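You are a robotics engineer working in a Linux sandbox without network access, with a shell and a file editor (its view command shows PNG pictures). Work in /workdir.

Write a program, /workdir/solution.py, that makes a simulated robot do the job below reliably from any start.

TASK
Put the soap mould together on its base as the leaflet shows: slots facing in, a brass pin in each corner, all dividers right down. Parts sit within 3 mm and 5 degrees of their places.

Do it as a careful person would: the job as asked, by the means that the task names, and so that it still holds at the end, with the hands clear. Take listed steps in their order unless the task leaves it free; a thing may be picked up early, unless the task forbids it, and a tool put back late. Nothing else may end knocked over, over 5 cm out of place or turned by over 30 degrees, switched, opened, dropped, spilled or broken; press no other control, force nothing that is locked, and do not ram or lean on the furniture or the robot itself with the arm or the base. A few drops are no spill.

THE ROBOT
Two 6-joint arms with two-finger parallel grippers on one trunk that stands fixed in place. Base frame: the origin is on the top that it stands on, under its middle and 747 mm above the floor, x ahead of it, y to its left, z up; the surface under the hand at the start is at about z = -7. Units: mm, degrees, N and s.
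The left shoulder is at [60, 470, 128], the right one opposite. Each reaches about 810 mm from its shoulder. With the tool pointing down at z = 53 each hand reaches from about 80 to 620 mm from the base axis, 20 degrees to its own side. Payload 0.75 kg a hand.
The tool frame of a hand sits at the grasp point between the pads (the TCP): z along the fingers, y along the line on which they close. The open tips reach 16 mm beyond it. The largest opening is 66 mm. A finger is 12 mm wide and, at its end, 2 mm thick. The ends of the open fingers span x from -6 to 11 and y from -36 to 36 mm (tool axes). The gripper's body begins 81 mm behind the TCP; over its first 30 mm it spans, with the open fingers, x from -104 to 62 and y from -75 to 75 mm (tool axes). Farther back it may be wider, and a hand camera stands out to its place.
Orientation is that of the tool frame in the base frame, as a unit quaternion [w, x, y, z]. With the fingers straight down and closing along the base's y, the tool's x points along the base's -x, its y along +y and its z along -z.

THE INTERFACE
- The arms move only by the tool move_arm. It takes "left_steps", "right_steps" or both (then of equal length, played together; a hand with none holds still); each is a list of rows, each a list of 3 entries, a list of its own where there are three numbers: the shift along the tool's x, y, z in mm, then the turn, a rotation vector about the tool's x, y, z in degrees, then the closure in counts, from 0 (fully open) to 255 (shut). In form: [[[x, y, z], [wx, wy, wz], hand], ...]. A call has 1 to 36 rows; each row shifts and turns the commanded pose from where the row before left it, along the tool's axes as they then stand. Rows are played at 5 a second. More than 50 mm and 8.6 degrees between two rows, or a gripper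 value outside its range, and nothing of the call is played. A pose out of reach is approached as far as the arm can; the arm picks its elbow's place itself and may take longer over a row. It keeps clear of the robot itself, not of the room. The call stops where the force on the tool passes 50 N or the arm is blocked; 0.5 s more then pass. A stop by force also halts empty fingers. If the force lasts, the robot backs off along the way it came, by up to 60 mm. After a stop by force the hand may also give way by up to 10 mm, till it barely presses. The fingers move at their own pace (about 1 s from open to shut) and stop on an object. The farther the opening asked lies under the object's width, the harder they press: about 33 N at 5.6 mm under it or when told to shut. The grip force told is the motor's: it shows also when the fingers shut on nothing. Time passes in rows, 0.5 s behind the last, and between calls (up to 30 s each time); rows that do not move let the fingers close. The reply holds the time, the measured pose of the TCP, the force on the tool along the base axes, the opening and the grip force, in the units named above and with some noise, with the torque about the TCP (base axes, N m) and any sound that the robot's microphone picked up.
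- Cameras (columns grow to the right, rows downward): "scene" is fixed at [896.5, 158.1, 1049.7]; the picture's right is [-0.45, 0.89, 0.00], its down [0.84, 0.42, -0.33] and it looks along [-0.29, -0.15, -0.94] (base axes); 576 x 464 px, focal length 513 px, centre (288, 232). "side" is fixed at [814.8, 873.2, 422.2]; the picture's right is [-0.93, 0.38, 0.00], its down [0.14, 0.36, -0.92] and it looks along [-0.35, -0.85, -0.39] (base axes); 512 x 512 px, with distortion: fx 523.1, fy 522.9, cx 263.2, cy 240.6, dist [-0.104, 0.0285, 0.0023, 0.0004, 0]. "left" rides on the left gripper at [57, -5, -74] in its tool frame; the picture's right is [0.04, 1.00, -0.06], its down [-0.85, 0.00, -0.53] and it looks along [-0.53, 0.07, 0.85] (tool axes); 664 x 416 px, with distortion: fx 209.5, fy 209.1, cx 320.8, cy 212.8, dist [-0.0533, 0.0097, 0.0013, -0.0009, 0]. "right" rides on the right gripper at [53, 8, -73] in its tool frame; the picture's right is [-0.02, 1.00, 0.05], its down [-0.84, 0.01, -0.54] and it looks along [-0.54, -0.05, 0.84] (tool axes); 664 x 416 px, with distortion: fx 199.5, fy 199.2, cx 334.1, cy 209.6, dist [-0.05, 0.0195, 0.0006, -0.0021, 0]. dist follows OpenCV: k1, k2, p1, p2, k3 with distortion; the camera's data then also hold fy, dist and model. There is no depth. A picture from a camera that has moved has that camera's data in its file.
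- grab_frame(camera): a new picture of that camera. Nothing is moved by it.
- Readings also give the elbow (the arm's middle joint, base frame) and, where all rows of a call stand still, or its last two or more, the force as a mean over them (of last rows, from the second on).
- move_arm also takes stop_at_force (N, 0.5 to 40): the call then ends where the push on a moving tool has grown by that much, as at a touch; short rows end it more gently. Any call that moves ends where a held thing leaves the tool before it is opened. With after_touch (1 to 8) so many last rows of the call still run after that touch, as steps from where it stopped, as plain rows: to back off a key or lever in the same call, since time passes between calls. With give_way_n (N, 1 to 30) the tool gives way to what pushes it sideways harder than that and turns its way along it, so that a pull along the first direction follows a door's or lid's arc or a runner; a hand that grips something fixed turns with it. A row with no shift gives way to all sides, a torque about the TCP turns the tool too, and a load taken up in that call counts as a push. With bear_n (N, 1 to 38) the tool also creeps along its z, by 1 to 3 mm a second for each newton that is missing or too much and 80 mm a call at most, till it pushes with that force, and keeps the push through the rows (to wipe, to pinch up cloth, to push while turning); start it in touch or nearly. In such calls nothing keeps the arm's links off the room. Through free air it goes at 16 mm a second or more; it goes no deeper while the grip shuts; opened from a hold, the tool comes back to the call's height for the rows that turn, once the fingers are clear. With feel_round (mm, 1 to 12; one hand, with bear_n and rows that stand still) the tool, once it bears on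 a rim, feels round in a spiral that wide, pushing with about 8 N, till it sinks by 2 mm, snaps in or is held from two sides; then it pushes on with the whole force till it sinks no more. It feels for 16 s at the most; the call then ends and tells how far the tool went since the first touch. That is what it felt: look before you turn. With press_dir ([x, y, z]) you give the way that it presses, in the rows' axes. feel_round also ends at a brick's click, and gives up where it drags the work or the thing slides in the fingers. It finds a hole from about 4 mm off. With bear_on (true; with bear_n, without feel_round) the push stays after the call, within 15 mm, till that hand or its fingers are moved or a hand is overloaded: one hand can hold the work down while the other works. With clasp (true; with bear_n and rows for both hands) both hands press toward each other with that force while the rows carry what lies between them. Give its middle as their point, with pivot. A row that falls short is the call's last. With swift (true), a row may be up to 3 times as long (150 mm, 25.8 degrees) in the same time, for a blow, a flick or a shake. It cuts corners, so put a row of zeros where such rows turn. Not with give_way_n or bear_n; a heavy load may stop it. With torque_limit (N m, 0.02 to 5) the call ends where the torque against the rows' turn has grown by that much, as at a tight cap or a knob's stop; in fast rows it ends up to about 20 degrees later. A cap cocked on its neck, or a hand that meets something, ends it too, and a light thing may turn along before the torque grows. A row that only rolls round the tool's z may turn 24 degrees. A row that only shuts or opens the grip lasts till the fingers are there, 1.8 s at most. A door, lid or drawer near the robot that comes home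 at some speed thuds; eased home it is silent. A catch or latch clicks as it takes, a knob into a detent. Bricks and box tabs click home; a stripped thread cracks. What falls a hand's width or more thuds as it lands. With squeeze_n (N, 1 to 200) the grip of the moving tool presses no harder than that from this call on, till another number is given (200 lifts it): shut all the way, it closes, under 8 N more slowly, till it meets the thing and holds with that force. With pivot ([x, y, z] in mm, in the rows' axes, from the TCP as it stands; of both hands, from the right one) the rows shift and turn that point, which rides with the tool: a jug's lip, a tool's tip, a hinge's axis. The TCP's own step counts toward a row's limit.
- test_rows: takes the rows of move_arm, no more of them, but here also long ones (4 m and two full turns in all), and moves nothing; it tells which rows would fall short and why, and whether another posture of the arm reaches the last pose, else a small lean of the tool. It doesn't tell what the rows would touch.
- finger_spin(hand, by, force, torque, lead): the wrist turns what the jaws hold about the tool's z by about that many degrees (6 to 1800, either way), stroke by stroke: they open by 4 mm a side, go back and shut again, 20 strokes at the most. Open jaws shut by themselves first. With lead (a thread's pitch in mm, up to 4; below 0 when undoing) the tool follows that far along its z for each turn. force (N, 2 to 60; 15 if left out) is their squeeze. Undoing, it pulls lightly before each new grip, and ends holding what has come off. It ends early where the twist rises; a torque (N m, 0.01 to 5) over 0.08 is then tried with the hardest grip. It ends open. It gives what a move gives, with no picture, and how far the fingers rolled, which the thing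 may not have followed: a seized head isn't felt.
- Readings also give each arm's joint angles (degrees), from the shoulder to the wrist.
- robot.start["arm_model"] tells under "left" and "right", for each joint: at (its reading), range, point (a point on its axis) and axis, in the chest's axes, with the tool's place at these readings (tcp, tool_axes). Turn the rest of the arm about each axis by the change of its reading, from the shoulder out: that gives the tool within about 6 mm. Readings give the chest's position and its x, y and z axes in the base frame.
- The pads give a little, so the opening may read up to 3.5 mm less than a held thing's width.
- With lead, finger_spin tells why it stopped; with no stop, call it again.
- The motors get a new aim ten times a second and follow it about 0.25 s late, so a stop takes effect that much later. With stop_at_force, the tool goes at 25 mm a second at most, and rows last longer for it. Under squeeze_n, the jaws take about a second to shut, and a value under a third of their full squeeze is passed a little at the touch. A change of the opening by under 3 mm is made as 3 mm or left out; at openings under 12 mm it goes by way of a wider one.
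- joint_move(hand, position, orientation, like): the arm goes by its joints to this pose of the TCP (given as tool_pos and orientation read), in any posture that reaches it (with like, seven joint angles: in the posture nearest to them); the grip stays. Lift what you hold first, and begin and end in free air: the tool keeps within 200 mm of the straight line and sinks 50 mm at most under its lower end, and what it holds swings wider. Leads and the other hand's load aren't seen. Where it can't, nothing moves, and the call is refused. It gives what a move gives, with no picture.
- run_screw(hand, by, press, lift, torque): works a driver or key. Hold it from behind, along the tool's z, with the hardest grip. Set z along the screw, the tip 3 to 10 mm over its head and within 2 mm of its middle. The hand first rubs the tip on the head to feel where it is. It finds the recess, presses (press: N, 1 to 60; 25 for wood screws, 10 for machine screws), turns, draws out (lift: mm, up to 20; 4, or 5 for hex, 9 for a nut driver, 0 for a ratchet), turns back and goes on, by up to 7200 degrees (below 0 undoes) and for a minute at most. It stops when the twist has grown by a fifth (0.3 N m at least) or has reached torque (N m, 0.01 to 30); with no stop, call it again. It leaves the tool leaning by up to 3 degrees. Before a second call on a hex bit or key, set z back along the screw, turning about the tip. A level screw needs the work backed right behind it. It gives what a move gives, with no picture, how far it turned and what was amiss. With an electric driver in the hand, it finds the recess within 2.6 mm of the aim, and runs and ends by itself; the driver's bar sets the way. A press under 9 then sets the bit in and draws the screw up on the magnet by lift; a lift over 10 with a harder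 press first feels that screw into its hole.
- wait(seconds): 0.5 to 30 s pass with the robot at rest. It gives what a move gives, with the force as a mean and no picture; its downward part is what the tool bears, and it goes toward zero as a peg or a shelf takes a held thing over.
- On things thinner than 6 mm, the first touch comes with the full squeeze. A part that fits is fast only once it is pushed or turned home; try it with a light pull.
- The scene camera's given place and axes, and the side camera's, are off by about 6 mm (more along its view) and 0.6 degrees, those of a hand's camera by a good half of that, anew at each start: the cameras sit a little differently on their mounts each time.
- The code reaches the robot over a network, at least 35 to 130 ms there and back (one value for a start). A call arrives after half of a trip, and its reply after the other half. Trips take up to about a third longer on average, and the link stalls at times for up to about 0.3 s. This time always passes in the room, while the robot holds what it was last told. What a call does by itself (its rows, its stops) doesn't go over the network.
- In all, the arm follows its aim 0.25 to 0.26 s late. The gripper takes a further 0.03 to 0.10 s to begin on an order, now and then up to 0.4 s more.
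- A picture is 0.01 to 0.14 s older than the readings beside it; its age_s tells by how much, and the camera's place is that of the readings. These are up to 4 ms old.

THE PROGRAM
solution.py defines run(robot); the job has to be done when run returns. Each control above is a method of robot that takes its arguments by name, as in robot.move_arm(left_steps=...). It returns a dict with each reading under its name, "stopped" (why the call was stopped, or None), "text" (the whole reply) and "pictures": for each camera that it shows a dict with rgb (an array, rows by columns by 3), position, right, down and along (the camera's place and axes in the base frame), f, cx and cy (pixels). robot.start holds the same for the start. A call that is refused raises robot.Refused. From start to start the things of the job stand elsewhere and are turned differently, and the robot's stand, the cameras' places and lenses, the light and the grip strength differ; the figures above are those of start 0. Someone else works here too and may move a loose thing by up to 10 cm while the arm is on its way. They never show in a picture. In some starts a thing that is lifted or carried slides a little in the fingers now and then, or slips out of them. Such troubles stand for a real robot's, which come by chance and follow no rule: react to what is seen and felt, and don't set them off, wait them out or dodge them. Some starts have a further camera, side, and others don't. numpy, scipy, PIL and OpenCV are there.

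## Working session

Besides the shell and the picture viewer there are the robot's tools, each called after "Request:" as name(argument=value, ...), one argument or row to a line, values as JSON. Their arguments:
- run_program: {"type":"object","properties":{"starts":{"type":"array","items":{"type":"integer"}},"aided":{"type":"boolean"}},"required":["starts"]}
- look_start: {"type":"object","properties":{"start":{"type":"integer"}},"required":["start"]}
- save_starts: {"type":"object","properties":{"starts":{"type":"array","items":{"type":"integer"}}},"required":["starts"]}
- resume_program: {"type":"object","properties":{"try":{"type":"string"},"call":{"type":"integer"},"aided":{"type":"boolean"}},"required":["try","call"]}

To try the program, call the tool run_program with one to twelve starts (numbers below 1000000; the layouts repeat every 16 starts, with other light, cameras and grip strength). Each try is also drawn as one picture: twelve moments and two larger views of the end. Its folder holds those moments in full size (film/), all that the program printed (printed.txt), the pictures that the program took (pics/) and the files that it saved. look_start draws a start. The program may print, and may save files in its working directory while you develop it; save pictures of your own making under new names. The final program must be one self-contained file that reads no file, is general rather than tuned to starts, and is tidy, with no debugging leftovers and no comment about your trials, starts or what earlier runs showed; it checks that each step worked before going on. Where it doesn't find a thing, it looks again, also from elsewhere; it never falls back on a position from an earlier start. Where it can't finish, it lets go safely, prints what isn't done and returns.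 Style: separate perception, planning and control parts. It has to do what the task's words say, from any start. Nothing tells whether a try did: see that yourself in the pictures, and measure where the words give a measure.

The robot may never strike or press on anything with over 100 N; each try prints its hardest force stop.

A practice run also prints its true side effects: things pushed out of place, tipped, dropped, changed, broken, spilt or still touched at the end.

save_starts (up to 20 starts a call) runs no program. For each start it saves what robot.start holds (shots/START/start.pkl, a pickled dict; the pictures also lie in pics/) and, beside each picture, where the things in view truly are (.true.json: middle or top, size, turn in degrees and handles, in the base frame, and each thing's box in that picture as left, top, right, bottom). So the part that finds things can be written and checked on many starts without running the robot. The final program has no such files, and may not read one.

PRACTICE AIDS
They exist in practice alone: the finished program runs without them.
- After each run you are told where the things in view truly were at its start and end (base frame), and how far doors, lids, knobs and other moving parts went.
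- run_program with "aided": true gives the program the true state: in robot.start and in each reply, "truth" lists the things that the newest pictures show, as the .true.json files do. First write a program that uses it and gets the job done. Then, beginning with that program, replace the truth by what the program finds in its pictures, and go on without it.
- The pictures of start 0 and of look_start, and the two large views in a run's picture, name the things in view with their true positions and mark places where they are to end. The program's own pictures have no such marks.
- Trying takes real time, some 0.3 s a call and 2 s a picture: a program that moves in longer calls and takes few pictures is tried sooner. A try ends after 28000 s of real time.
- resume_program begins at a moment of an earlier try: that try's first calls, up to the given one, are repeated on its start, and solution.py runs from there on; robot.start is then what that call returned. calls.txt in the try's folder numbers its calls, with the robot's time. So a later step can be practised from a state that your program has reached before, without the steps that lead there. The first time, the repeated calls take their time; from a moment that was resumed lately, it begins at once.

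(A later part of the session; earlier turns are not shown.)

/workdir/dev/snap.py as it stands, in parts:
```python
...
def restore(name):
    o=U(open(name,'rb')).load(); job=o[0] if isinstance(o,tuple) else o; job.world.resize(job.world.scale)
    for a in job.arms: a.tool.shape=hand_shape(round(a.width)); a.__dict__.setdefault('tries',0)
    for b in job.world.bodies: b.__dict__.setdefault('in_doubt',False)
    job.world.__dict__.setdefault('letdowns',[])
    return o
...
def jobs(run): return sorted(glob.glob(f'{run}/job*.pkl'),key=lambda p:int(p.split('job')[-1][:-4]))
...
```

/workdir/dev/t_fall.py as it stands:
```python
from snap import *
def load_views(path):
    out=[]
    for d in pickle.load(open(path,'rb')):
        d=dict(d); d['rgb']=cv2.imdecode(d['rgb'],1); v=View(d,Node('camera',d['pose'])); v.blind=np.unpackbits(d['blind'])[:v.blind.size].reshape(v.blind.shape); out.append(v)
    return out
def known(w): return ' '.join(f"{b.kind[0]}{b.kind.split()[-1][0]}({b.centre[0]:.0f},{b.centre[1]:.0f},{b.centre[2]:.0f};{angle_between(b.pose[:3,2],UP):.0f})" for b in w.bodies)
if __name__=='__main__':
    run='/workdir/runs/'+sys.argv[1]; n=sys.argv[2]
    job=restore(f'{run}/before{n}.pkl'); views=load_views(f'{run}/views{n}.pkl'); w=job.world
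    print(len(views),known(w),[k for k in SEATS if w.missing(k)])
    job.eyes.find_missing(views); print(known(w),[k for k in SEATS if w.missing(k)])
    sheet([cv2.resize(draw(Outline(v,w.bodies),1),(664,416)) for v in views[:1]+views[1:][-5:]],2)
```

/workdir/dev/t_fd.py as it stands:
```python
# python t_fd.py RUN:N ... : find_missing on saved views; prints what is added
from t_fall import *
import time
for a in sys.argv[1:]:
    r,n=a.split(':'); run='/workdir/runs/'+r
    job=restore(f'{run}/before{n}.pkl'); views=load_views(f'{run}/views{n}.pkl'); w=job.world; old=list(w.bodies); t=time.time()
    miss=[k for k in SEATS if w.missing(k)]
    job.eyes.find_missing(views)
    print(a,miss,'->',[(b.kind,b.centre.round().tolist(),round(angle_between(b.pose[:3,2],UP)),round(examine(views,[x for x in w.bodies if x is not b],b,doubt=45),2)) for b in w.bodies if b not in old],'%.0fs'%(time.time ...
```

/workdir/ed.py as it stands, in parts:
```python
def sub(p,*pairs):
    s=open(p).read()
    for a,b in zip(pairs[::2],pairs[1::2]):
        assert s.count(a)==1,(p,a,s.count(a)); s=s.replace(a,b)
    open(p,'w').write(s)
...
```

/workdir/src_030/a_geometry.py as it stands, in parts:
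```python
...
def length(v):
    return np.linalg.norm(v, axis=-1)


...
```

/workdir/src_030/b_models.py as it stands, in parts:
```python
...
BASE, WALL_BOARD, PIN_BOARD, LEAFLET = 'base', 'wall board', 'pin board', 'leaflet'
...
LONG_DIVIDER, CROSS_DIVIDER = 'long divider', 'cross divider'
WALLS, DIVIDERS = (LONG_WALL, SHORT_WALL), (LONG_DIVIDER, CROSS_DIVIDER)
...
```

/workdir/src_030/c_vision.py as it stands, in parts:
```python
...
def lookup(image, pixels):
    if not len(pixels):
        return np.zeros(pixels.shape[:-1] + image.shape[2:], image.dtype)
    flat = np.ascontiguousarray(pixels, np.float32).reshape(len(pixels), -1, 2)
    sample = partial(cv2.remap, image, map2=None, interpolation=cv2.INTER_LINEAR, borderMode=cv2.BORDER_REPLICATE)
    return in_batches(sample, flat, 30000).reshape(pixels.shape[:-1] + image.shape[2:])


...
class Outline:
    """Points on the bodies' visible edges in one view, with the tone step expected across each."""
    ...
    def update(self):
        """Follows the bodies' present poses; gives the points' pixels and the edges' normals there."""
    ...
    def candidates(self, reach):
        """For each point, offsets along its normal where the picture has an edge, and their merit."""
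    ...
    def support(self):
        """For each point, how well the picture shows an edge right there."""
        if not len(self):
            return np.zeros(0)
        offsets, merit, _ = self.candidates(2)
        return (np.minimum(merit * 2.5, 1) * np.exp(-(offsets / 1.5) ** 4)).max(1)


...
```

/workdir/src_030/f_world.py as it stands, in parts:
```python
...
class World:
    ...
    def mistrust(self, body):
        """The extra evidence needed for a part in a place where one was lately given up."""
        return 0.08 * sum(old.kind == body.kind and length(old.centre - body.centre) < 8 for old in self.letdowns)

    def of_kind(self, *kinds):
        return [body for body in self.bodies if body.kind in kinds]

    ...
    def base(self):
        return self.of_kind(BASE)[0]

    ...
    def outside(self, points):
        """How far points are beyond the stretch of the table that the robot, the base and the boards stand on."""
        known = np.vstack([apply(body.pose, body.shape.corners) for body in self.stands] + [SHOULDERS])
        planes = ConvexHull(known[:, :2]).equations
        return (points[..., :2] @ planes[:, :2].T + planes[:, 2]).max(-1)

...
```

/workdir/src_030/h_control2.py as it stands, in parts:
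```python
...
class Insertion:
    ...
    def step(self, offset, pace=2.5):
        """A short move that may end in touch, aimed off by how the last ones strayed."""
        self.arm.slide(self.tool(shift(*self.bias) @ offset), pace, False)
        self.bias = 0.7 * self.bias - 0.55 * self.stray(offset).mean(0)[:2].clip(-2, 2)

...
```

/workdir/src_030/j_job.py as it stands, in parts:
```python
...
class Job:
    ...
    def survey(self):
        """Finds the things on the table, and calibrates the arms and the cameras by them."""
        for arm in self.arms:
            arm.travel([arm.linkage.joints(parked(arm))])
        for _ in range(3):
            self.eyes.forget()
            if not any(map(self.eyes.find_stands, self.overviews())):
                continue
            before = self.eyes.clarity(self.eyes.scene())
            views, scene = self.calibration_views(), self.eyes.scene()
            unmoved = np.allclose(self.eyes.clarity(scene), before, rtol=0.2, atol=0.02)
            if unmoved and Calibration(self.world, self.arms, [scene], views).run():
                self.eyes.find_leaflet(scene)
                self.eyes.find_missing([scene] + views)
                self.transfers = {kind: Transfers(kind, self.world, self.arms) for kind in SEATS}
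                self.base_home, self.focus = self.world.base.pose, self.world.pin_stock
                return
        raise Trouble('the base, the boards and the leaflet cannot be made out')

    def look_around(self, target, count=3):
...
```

View /workdir/v/a.png

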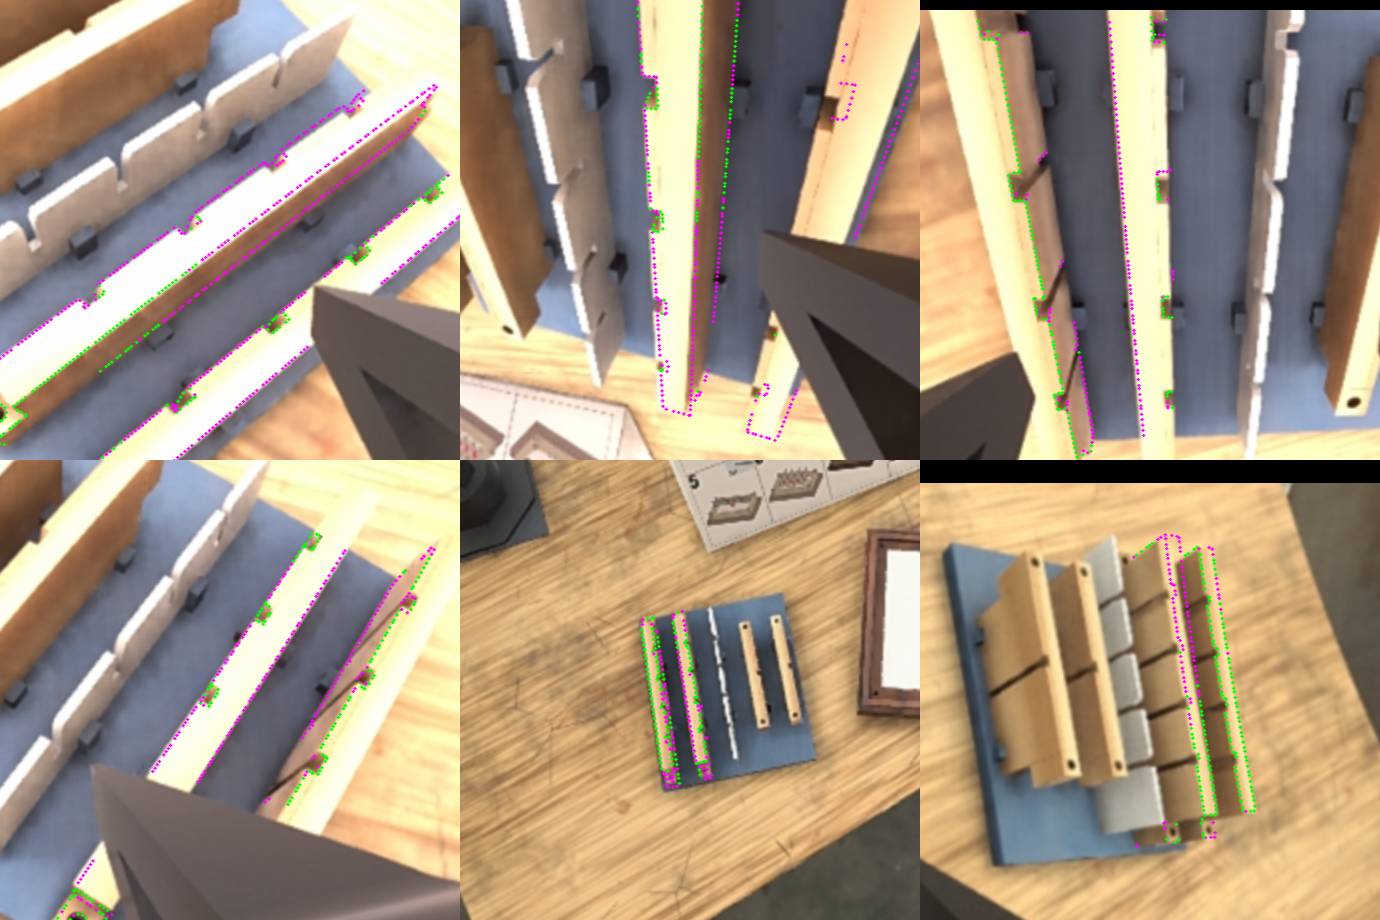

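```bash
cd /workdir; cat src/c_vision.py
```

```text
# ======================================================================================================
# Perception: fitting the models' edges to pictures
# ======================================================================================================

# Typical colour of each material: on a face that looks up, and on a side.
PALETTE = np.array([[(226, 186, 135), (140, 105, 68)], [(238, 236, 236), (165, 162, 160)],
                    [(78, 104, 136), (44, 58, 76)], [(120, 72, 64), (70, 38, 32)],
                    [(215, 165, 68), (140, 105, 38)], [(42, 32, 26), (42, 32, 26)],
                    [(42, 40, 40), (42, 40, 40)], [(175, 165, 152), (165, 155, 142)],
                    [(185, 155, 110), (185, 155, 110)]], np.float32)


def tone(rgb):
    """Log brightness and two log colour ratios: steps in them do not depend on exposure or cast."""
    log = np.log(np.asarray(rgb, np.float32) + 14)
    return log @ np.array([[1 / 3, 1.8, 0], [1 / 3, -1.8, -1.5], [1 / 3, 0, 1.5]], np.float32)


def likeness(step, expected):
    """How well a tone step across an edge agrees with the expected one, from 0 to 1."""
    size = np.sqrt((expected ** 2).sum(-1)) + 1e-3
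    along = (step * expected).sum(-1) / size
    across = np.maximum((step ** 2).sum(-1) - along ** 2, 0)
    strength = np.clip(along / (0.08 + 0.5 * size), 0, 1)
    return strength ** 2 * np.exp(-across / (2 * (0.06 + 0.42 * np.abs(along)) ** 2))


def lookup(image, pixels):
    if not len(pixels):
        return np.zeros(pixels.shape[:-1] + image.shape[2:], image.dtype)
    flat = np.ascontiguousarray(pixels, np.float32).reshape(len(pixels), -1, 2)
    sample = partial(cv2.remap, image, map2=None, interpolation=cv2.INTER_LINEAR, borderMode=cv2.BORDER_REPLICATE)
    return in_batches(sample, flat, 30000).reshape(pixels.shape[:-1] + image.shape[2:])


class Node:
    """Something with a pose, which may ride on another node and may have a shape."""

    def __init__(self, kind, pose, shape=None, parent=None):
        self.kind, self.shape, self.parent = kind, shape, parent
        self.pose = pose

    @property
    def pose(self):
        return self.local if self.parent is None else self.parent.pose @ self.local

    @pose.setter
    def pose(self, pose):
        self.local = pose if self.parent is None else inverse(self.parent.pose) @ pose

    @property
    def centre(self):
        return self.pose[:3, 3] if self.shape is None else apply(self.pose, self.shape.centre)

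    def ride_on(self, parent):
        pose = self.pose
        self.parent = parent
        self.pose = pose

    def follows(self, other):
        return self is other or (self.parent is not None and self.parent.follows(other))


class Freedom:
    """How far a node may be from where it is believed to be: six spreads, in a frame of choice."""

    def __init__(self, node, spread, axes=None):
        self.node, self.spread = node, np.array(spread, float)
        axes = frame(node.pose[:3, :3], node.centre) if axes is None else axes
        self.offset = inverse(node.pose) @ axes
        self.restart(node.local)

    def restart(self, local):
        self.start = local
        self.set(np.zeros(6))

    def set(self, twist):
        self.twist = twist
        self.node.local = self.start @ self.offset @ from_twist(twist) @ inverse(self.offset)

    def motion(self, points):
        """How the points move with each of the six freedoms."""
        axes = self.node.pose @ self.offset
        directions = axes[:3, :3].T
        swing = np.cross(directions[None], (points - axes[:3, 3])[:, None]) * np.pi / 180
        return np.concatenate([np.broadcast_to(directions, swing.shape), swing], 1)


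def camera_pose(picture):
    axes = np.array([picture['right'], picture['down'], picture['along']], float).T
    return frame(Rotation.from_matrix(axes).as_matrix(), picture['position'])


class View:
    """A picture, its lens and the node of its camera."""

    def __init__(self, picture, camera):
        self.camera, self.arm = camera, None
        self.rgb = cv2.GaussianBlur(np.asarray(picture['rgb'], np.float32), (0, 0), 0.6)
        self.tone = tone(self.rgb)
        self.size = np.array(self.rgb.shape[1::-1])
        self.focal = np.array([picture['f'], picture.get('fy', picture['f'])])
        self.middle = np.array([picture['cx'], picture['cy']]) - 0.5
        self.lens = np.array(picture.get('dist', np.zeros(5)), float)
        self.blind = np.zeros(self.rgb.shape[:2], np.uint8)

    def distort(self, flat):
        k1, k2, p1, p2, k3 = self.lens
        x, y = flat[..., 0], flat[..., 1]
        r = np.minimum(x * x + y * y, 5.0)
        gain = 1 + r * (k1 + r * (k2 + r * k3))
        return np.stack([x * gain + 2 * p1 * x * y + p2 * (r + 2 * x * x),
                         y * gain + 2 * p2 * x * y + p1 * (r + 2 * y * y)], -1) * self.focal + self.middle

    def project(self, points):
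        local = apply(inverse(self.camera.pose), points)
        flat = np.clip(local[..., :2] / np.maximum(local[..., 2:], 1e-3), -5, 5)
        return self.distort(flat)

    def rays(self, pixels):
        flat = (pixels - self.middle) / self.focal
        for _ in range(8):
            flat = flat + (pixels - self.distort(flat)) / self.focal * 0.8
        return unit(np.c_[flat, np.ones(len(flat))] @ self.camera.pose[:3, :3].T)

    def on_level(self, pixels, height):
        rays = self.rays(np.asarray(pixels, float))
        return self.eye + rays * (height - self.eye[2]) / np.minimum(rays[:, 2:], -1e-3)

    def sees(self, pixels):
        inside = ((pixels > 3) & (pixels < self.size - 4)).all(-1)
        index = np.clip(pixels, 0, self.size - 1).astype(int)
        return inside & (self.blind[index[..., 1], index[..., 0]] == 0)

    @property
    def eye(self):
        return self.camera.pose[:3, 3]

    @cached_property
    def segments(self):
        """The ends of the straight edges in brightness and in blueness."""
        planes = self.rgb.mean(2), np.clip(150 + 90 * self.tone[..., 2], 0, 255)
        found = [cv2.createLineSegmentDetector().detect(plane.astype(np.uint8))[0] for plane in planes]
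        ends = np.vstack([np.zeros((0, 2, 2))] + [f.reshape(-1, 2, 2) for f in found if f is not None])
        return ends[self.sees(ends.mean(1)) & (length(ends[:, 1] - ends[:, 0]) > 12)].reshape(-1, 2)


class HandView(View):
    """A picture from a hand's camera, with the state of the arm that took it."""

    def __init__(self, picture, arm):
        super().__init__(picture, Node('camera', np.eye(4), parent=arm.root))
        self.arm, self.reading, self.width = arm, arm.reading, arm.width
        self.place()

    def place(self):
        """Puts the camera where the arm's calibration has it, and masks the fingers."""
        tool = self.arm.root.pose @ self.arm.linkage.tool(self.reading + self.arm.offsets)
        self.camera.pose = tool @ self.arm.mount
        self.blind[:] = 0
        for solid in whole_fingers(self.width):
            pixels = self.project(apply(tool, solid.corners))
            cv2.fillConvexPoly(self.blind, cv2.convexHull(pixels.round().astype(np.int32)), 1)
        self.blind = cv2.dilate(self.blind, np.ones((7, 7), np.uint8))


def cast(bodies, eye, rays):
    """Depth, body index, material and face normal of what each ray meets first."""
    depth, index = np.full(len(rays), np.inf), np.full(len(rays), -1)
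    material, normal = np.full(len(rays), TABLE), np.tile(UP, (len(rays), 1))
    for k, body in enumerate(bodies):
        pose = body.pose
        origin = apply(inverse(pose), eye)
        hit, t, stuff, face = body.shape.seen_from(origin).cast(origin, rays @ pose[:3, :3])
        nearer = t < depth[hit]
        hit = hit[nearer]
        depth[hit], index[hit], material[hit] = t[nearer], k, stuff[nearer]
        normal[hit] = face[nearer] @ pose[:3, :3].T
    return depth, index, material, normal


def palette_in(view, bodies):
    """The materials' tones at this picture's exposure, with the table's taken from the picture."""
    grid = np.mgrid[8:view.size[0]:16, 8:view.size[1]:16].reshape(2, -1).T.astype(float)
    grid = grid[view.sees(grid)]
    _, _, material, normal = cast(bodies, view.eye, view.rays(grid))
    seen = lookup(view.rgb, grid)
    known = np.isin(material, (BLUE, RED, WOOD)) & (normal[:, 2] > 0.6)
    gain = np.median(seen[known].sum(1) / PALETTE[material[known], 0].sum(1)) if known.sum() > 10 else 1.0
    colours = np.minimum(PALETTE * np.clip(gain, 0.6, 1.8), 255)
    stands = np.reshape([body.centre for body in bodies if body.kind in THICKNESS], (-1, 1, 3))
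    table = (material == TABLE) & (length(view.on_level(grid, 0) - stands) < 215).any(0)
    if table.sum() > 10:
        colours[TABLE] = 0.95 * np.median(seen[table], 0)
    return tone(colours)


class Outline:
    """Points on the bodies' visible edges in one view, with the tone step expected across each."""

    def __init__(self, view, bodies, wanted=None, spacing=4.0):
        self.view, self.bodies = view, bodies
        found = [self._sample(view, body, k, spacing) for k, body in enumerate(bodies)
                 if wanted is None or body in wanted]
        points, tangents, owner = (np.concatenate(a) for a in zip(*found))
        sight = points - view.eye
        distance = np.linalg.norm(sight, axis=1)
        side = unit(np.cross(sight, tangents)) * distance[:, None] / view.focal[0]
        rays = unit(np.concatenate([sight + k * side for k in (-1.2, 1.2, -0.1, 0.1)]))
        depth, index, material, normal = (a.reshape((4, len(points)) + a.shape[1:])
                                          for a in cast(bodies, view.eye, rays))
        tones = palette_in(view, bodies)
        lit = np.clip(normal[..., 2:], 0, 1)
        shade = tones[material, 0] * lit + tones[material, 1] * (1 - lit)
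        brass, level = material[:2] == BRASS, normal[:2, :, 2] > 0.8
        self.shiny = brass.any(0) & ~np.where(brass, ~level, level & np.isin(material[:2], (WOOD, HOLE))).all(0)
        step = (shade[1] - shade[0]) * self.channels
        size = np.linalg.norm(step, axis=1)
        keep = (depth[2:].min(0) > distance - 2.5) & (index[2:] == owner).any(0) & (size > 0.12)
        keep &= ((shade[3] - shade[2]) * step).sum(1) > 0.5 * size ** 2
        self.points, self.side, self.owner, self.step = points, side, owner, step.astype(np.float32)
        self.poses = [body.pose for body in bodies]
        self.restrict(keep)

    @staticmethod
    def _sample(view, body, index, spacing):
        pose = body.pose
        eye = apply(inverse(pose), view.eye)
        points, tangents, first, second = body.shape.seen_from(eye).edge_points
        sight = eye - points
        a, b = (sight * first).sum(1) > 0, (sight * second).sum(1) > 0
        shown = (a ^ b) | (a & ((first * second).sum(1) < 0.85))
        points, tangents = apply(pose, points[shown]), tangents[shown] @ pose[:3, :3].T
        pixels = view.project(points)
        run = length(view.project(points + tangents) - pixels) * view.sees(pixels)
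        chosen = np.diff(np.floor(np.cumsum(run) / spacing), prepend=0) > 0
        return points[chosen], tangents[chosen], np.full(chosen.sum(), index)

    def __len__(self):
        return len(self.points)

    @property
    def channels(self):
        """The tones that count at each point. Brass is yellow, but its brightness is known only over a wall's top."""
        return np.where(self.shiny[:, None], np.float32([0, 0, 1]), np.float32(1))

    def restrict(self, keep):
        self.points, self.side, self.owner, self.step, self.shiny = (
            a[keep] for a in (self.points, self.side, self.owner, self.step, self.shiny))

    def of(self, body):
        """Which of the points are on a body, or on something that rides on it."""
        return np.array([each.follows(body) for each in self.bodies])[self.owner]

    def update(self):
        """Follows the bodies' present poses; gives the points' pixels and the edges' normals there."""
        for k, body in enumerate(self.bodies):
            mine, pose = self.owner == k, body.pose
            self.points[mine] = apply(pose @ inverse(self.poses[k]), self.points[mine])
            self.poses[k] = pose
        pixels = self.view.project(self.points)
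        along = np.cross(self.side, unit(self.points - self.view.eye))
        tangent = unit(self.view.project(self.points + along) - pixels)
        return pixels, np.c_[-tangent[:, 1], tangent[:, 0]]

    def flow(self, freedom):
        """Pixels that each point moves for a unit of each of the six freedoms."""
        moved = self.of(freedom.node) - float(self.view.camera.follows(freedom.node))
        flow, mine = np.zeros((len(self), 6, 2)), moved != 0
        points = self.points[mine][:, None]
        nudged = points + 0.01 * freedom.motion(self.points[mine]) * moved[mine, None, None]
        flow[mine] = 100 * (self.view.project(nudged) - self.view.project(points))
        return flow

    def candidates(self, reach):
        """For each point, offsets along its normal where the picture has an edge, and their merit."""
        pixels, normals = self.update()
        offsets = np.arange(-reach - 2, reach + 2.1, 0.5)
        line = pixels[:, None] + offsets[:, None] * normals[:, None]
        tangent = (normals[:, ::-1] * [1, -1])[:, None]
        profile = sum(lookup(self.view.rgb, line + k * tangent) for k in (-1, 0, 1)) / 3
        tones = tone(profile) * self.channels[:, None]
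        profile[self.shiny] = 100 * tones[self.shiny]
        merit = likeness(tones[:, 7:-1] - tones[:, 1:-7], self.step[:, None])
        slope = np.linalg.norm(profile[:, 2:] - profile[:, :-2], axis=2)
        before, here, after = slope[:, 2:-4], slope[:, 3:-3], slope[:, 4:-2]
        peak = (here >= before) & (here > after) & (here > 3)
        fine = 0.25 * (before - after) / np.minimum(before - 2 * here + after, -1e-6)
        return offsets[4:-4] + np.where(peak, fine, 0), merit * peak, normals

    def support(self):
        """For each point, how well the picture shows an edge right there."""
        if not len(self):
            return np.zeros(0)
        offsets, merit, _ = self.candidates(2)
        return (np.minimum(merit * 2.5, 1) * np.exp(-(offsets / 1.5) ** 4)).max(1)


def search(outlines, freedom, reach=24, tries=1500):
    """Coarse search, within `reach` pixels, for the pose of one node that suits the pictures best."""
    rng = np.random.default_rng(0)
    cell, half = max(1.0, reach / 16), min(16, int(reach))
    size = 2 * half + 1
    grid = np.mgrid[-half:half + 1, -half:half + 1].reshape(2, -1).T[:, ::-1] * cell
    patches, flows = [], []
    for outline in outlines:
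        pixels, normals = outline.update()
        flow = outline.flow(freedom)
        mine = rng.permutation(np.flatnonzero(flow.any((1, 2))))[:360 // len(outlines)]
        if len(mine):
            spots, probe = pixels[mine, None] + grid, normals[mine, None] * (0.5 + cell * 0.7)
            step = lookup(outline.view.tone, spots + probe) - lookup(outline.view.tone, spots - probe)
            step *= outline.channels[mine, None]
            patches.append(likeness(step, outline.step[mine, None]).reshape(-1, size, size))
            flows.append(flow[mine] / cell)
    if not patches:
        return
    patches, flow = np.concatenate(patches), np.concatenate(flows).astype(np.float32)
    patches[:, [0, -1]] = patches[:, :, [0, -1]] = 0
    first = np.arange(len(flow)) * size * size
    trials = rng.normal(size=(tries, 6)) * freedom.spread
    for blur, shrink in ((2.5, 0.35), (1.6, 0.18), (1.0, 0.1), (0.6, 0.05), (0.5, 0.0)):
        trials[0] = freedom.twist
        smooth = cv2.GaussianBlur(patches.reshape(-1, size), (0, 0), blur).ravel() * (0.6 + blur * 0.7)
        moves = np.tensordot((trials - freedom.twist).astype(np.float32), flow, (1, 1))
        cells = np.clip(moves + half + 0.5, 0, size - 1).astype(np.int32)
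        score = smooth[first + cells[..., 1] * size + cells[..., 0]].mean(1)
        score -= 0.003 * ((trials / freedom.spread) ** 2).sum(1)
        best = trials[np.argsort(-score)[:20]]
        jitter = rng.normal(size=(400, 6)) * np.where(rng.random((400, 6)) < 0.1, 1.0, shrink)
        trials = np.vstack([best[:1], best, np.repeat(best, 20, 0) + jitter * freedom.spread])
    freedom.set(best[0])


def refine(outlines, freedoms, widths=(2.5, 1.8, 1.2, 0.9, 0.7)):
    """Robust least squares on the edges; gives the covariance that remains."""
    spread = np.concatenate([f.spread for f in freedoms])
    information = np.diag(spread ** -2)
    for width in widths:
        twist = np.concatenate([f.twist for f in freedoms])
        rows = []
        for outline in filter(len, outlines):
            offsets, merit, normals = outline.candidates(np.ceil(2.5 * width))
            slopes = np.hstack([np.einsum('nkc,nc->nk', outline.flow(f), normals) for f in freedoms])
            contrast = np.clip(np.linalg.norm(outline.step, axis=1) / 0.8, 0.2, 1)
            rows.append((offsets, merit, slopes, contrast))
        if not rows:
            break
        offsets, merit, slopes, contrast = (np.concatenate(a) for a in zip(*rows))
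        change = np.zeros(len(spread))
        for _ in range(4):
            vote = merit * np.exp(-0.5 * ((offsets - (slopes @ change)[:, None]) / width) ** 2)
            pick = np.arange(len(vote)), vote.argmax(1)
            weight = contrast * vote[pick] / (vote[pick] + 0.15) / (1 + width ** 2)
            information = (slopes.T * weight) @ slopes + np.diag(spread ** -2)
            change = np.linalg.solve(information, slopes.T @ (weight * offsets[pick]) - twist / spread ** 2)
        for freedom, value in zip(freedoms, (twist + change).reshape(-1, 6)):
            freedom.set(value)
    return np.linalg.inv(information)
```

```bash
cd /workdir/dev; export OMP_NUM_THREADS=1 OPENBLAS_NUM_THREADS=1; cat > t_bloom.py <<'E'
from t_fall import *
for r in sys.argv[1:]:
    run='/workdir/runs/'+r; n=min(int(f.split('views')[-1][:-4]) for f in glob.glob(run+'/views*.pkl'))
    job=restore(jobs(run)[0]); views=load_views(f'{run}/views{n}.pkl'); w=job.world
    rows=[]
    for v in views[10:14]:
        o=Outline(v,w.bodies,w.of_kind(*WALLS),spacing=2.5)
        if not len(o): continue
        off,merit,nrm=o.candidates(4); px,_=o.update(); k=merit.argmax(1); i=np.arange(len(k))
        s=np.sign(o.step[:,0]); bright=lookup(v.rgb,(px+nrm*(off[i,k]+2.5*s)[:,None])[:,None])[:,0]
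        rows.append(np.c_[-s*off[i,k],merit[i,k],bright,o.support()][np.abs(o.step[:,0])>0.4])
    a=np.vstack(rows); print(r,end=' ')
    for lo,hi in ((0,170),(170,210),(210,240),(240,250),(250,256)):
        m=(a[:,3]>=lo)&(a[:,3]<hi)&(a[:,1]>0.02)
        if m.sum()>30: print(f'| G{lo} n{m.sum()} off {np.median(a[m,0]):.2f} merit {np.median(a[m,1]):.2f} sup {a[m,5].mean():.2f}',end=' ')
    print()
E
python t_bloom.py 030_start56 030_start51 030_start65 030_start68 030_start71 030_start73 030_start82 028_start49 028_start52 028_start55 028_start63 028_start66 027_start48 027_start50 027_start54
```

```text
030_start56 | G0 n31 off 2.67 merit 0.11 sup 0.29 | G170 n51 off 2.93 merit 0.08 sup 0.20 | G210 n142 off -0.22 merit 0.51 sup 0.77 | G240 n122 off 0.30 merit 0.63 sup 0.70 | G250 n782 off 0.13 merit 0.71 sup 0.63 
030_start51 | G0 n160 off 0.10 merit 0.61 sup 0.56 | G170 n619 off 0.09 merit 0.78 sup 0.91 | G210 n692 off -0.04 merit 0.83 sup 0.97 | G240 n119 off -0.02 merit 0.77 sup 0.98 
030_start65 | G0 n294 off 0.02 merit 0.73 sup 0.86 | G170 n652 off -0.00 merit 0.54 sup 0.81 | G210 n405 off -0.03 merit 0.85 sup 0.85 | G240 n186 off 0.06 merit 0.79 sup 0.85 | G250 n429 off 0.09 merit 0.90 sup 0.90 
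030_start68 | G0 n511 off 0.13 merit 0.80 sup 0.88 | G170 n1214 off 0.09 merit 0.65 sup 0.84 | G210 n494 off 0.03 merit 0.95 sup 0.93 
030_start71 | G0 n562 off 0.13 merit 0.61 sup 0.81 | G170 n1181 off 0.28 merit 0.62 sup 0.77 | G210 n419 off 0.17 merit 0.88 sup 0.77 
030_start73 | G0 n205 off 0.06 merit 0.80 sup 0.76 | G170 n547 off -0.06 merit 0.63 sup 0.85 | G210 n710 off 0.09 merit 0.48 sup 0.76 | G240 n228 off -0.30 merit 0.96 sup 0.91 | G250 n173 off -0.32 merit 0.94 sup 0.90 
030_start82 | G0 n500 off 0.22 merit 0.66 sup 0.84 | G170 n1223 off 0.13 merit 0.66 sup 0.81 | G210 n906 off 0.17 merit 0.96 sup 0.87 
028_start49 | G0 n219 off 0.01 merit 0.75 sup 0.78 | G170 n1163 off 0.08 merit 0.72 sup 0.95 | G210 n682 off 0.17 merit 0.93 sup 0.95 | G240 n68 off 0.07 merit 0.95 sup 0.99 
028_start52 | G0 n229 off 0.07 merit 0.63 sup 0.78 | G170 n767 off 0.04 merit 0.66 sup 0.87 | G210 n483 off 0.08 merit 0.75 sup 0.91 | G240 n211 off -0.10 merit 0.93 sup 0.96 | G250 n133 off 0.45 merit 0.93 sup 0.94 
028_start55 | G0 n313 off 0.10 merit 0.39 sup 0.67 | G170 n1100 off 0.12 merit 0.83 sup 0.86 | G210 n917 off -0.06 merit 0.75 sup 0.80 | G240 n125 off 0.57 merit 0.81 sup 0.94 | G250 n43 off 0.57 merit 0.81 sup 0.98 
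028_start63 | G0 n1773 off 0.18 merit 0.74 sup 0.89 | G170 n553 off 0.19 merit 0.81 sup 0.86 
028_start66 | G0 n933 off 0.24 merit 0.63 sup 0.82 | G170 n1322 off 0.14 merit 0.88 sup 0.88 | G210 n47 off 0.97 merit 0.87 sup 0.69 
027_start48 | G0 n254 off -0.16 merit 0.72 sup 0.82 | G170 n1038 off 0.07 merit 0.89 sup 0.93 | G210 n810 off 0.08 merit 0.95 sup 0.84 | G240 n67 off 0.11 merit 0.97 sup 0.99 
027_start50 | G0 n458 off 0.08 merit 0.68 sup 0.87 | G170 n1147 off 0.19 merit 0.75 sup 0.86 | G210 n509 off 0.06 merit 0.97 sup 0.96 
027_start54 | G0 n621 off 0.18 merit 0.85 sup 0.79 | G170 n1426 off 0.04 merit 0.75 sup 0.83 | G210 n203 off 0.12 merit 0.96 sup 0.83 
```

```bash
cd /workdir; export OMP_NUM_THREADS=1 OPENBLAS_NUM_THREADS=1; python - <<'E'
from ed import *
sub('src/f_world.py',
'''        """The extra evidence needed for a part in a place where one was lately given up."""
        return 0.08 * sum(old.kind == body.kind and length(old.centre - body.centre) < 8 for old in self.letdowns)
''','''        """The extra evidence needed for a part in a place that is far out, or where one was lately given up."""
        letdowns = sum(old.kind == body.kind and length(old.centre - body.centre) < 8 for old in self.letdowns)
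        return 0.08 * letdowns + max(self.outside(body.centre) - 40, 0) / 700
''')
sub('src/j_job.py',
'''                self.base_home, self.focus = self.world.base.pose, self.world.pin_stock
''','''                self.base_home, self.focus = self.world.base.pose, self.world.pin_stock
                if any(map(self.world.missing, (*WALLS, LONG_DIVIDER))):
                    self.focus = self.world.of_kind(WALL_BOARD)[0].centre
''')
E
python build.py dev/z_trace.py; cd dev; python t_fd.py 030_start56:59 028_start66:722
```

```text
030_start56:59 ['long wall'] -> [] 20s
028_start66:722 ['cross divider'] -> [('cross divider', [351.0, 58.0, 2.0], 91, np.float64(0.89))] 16s
```

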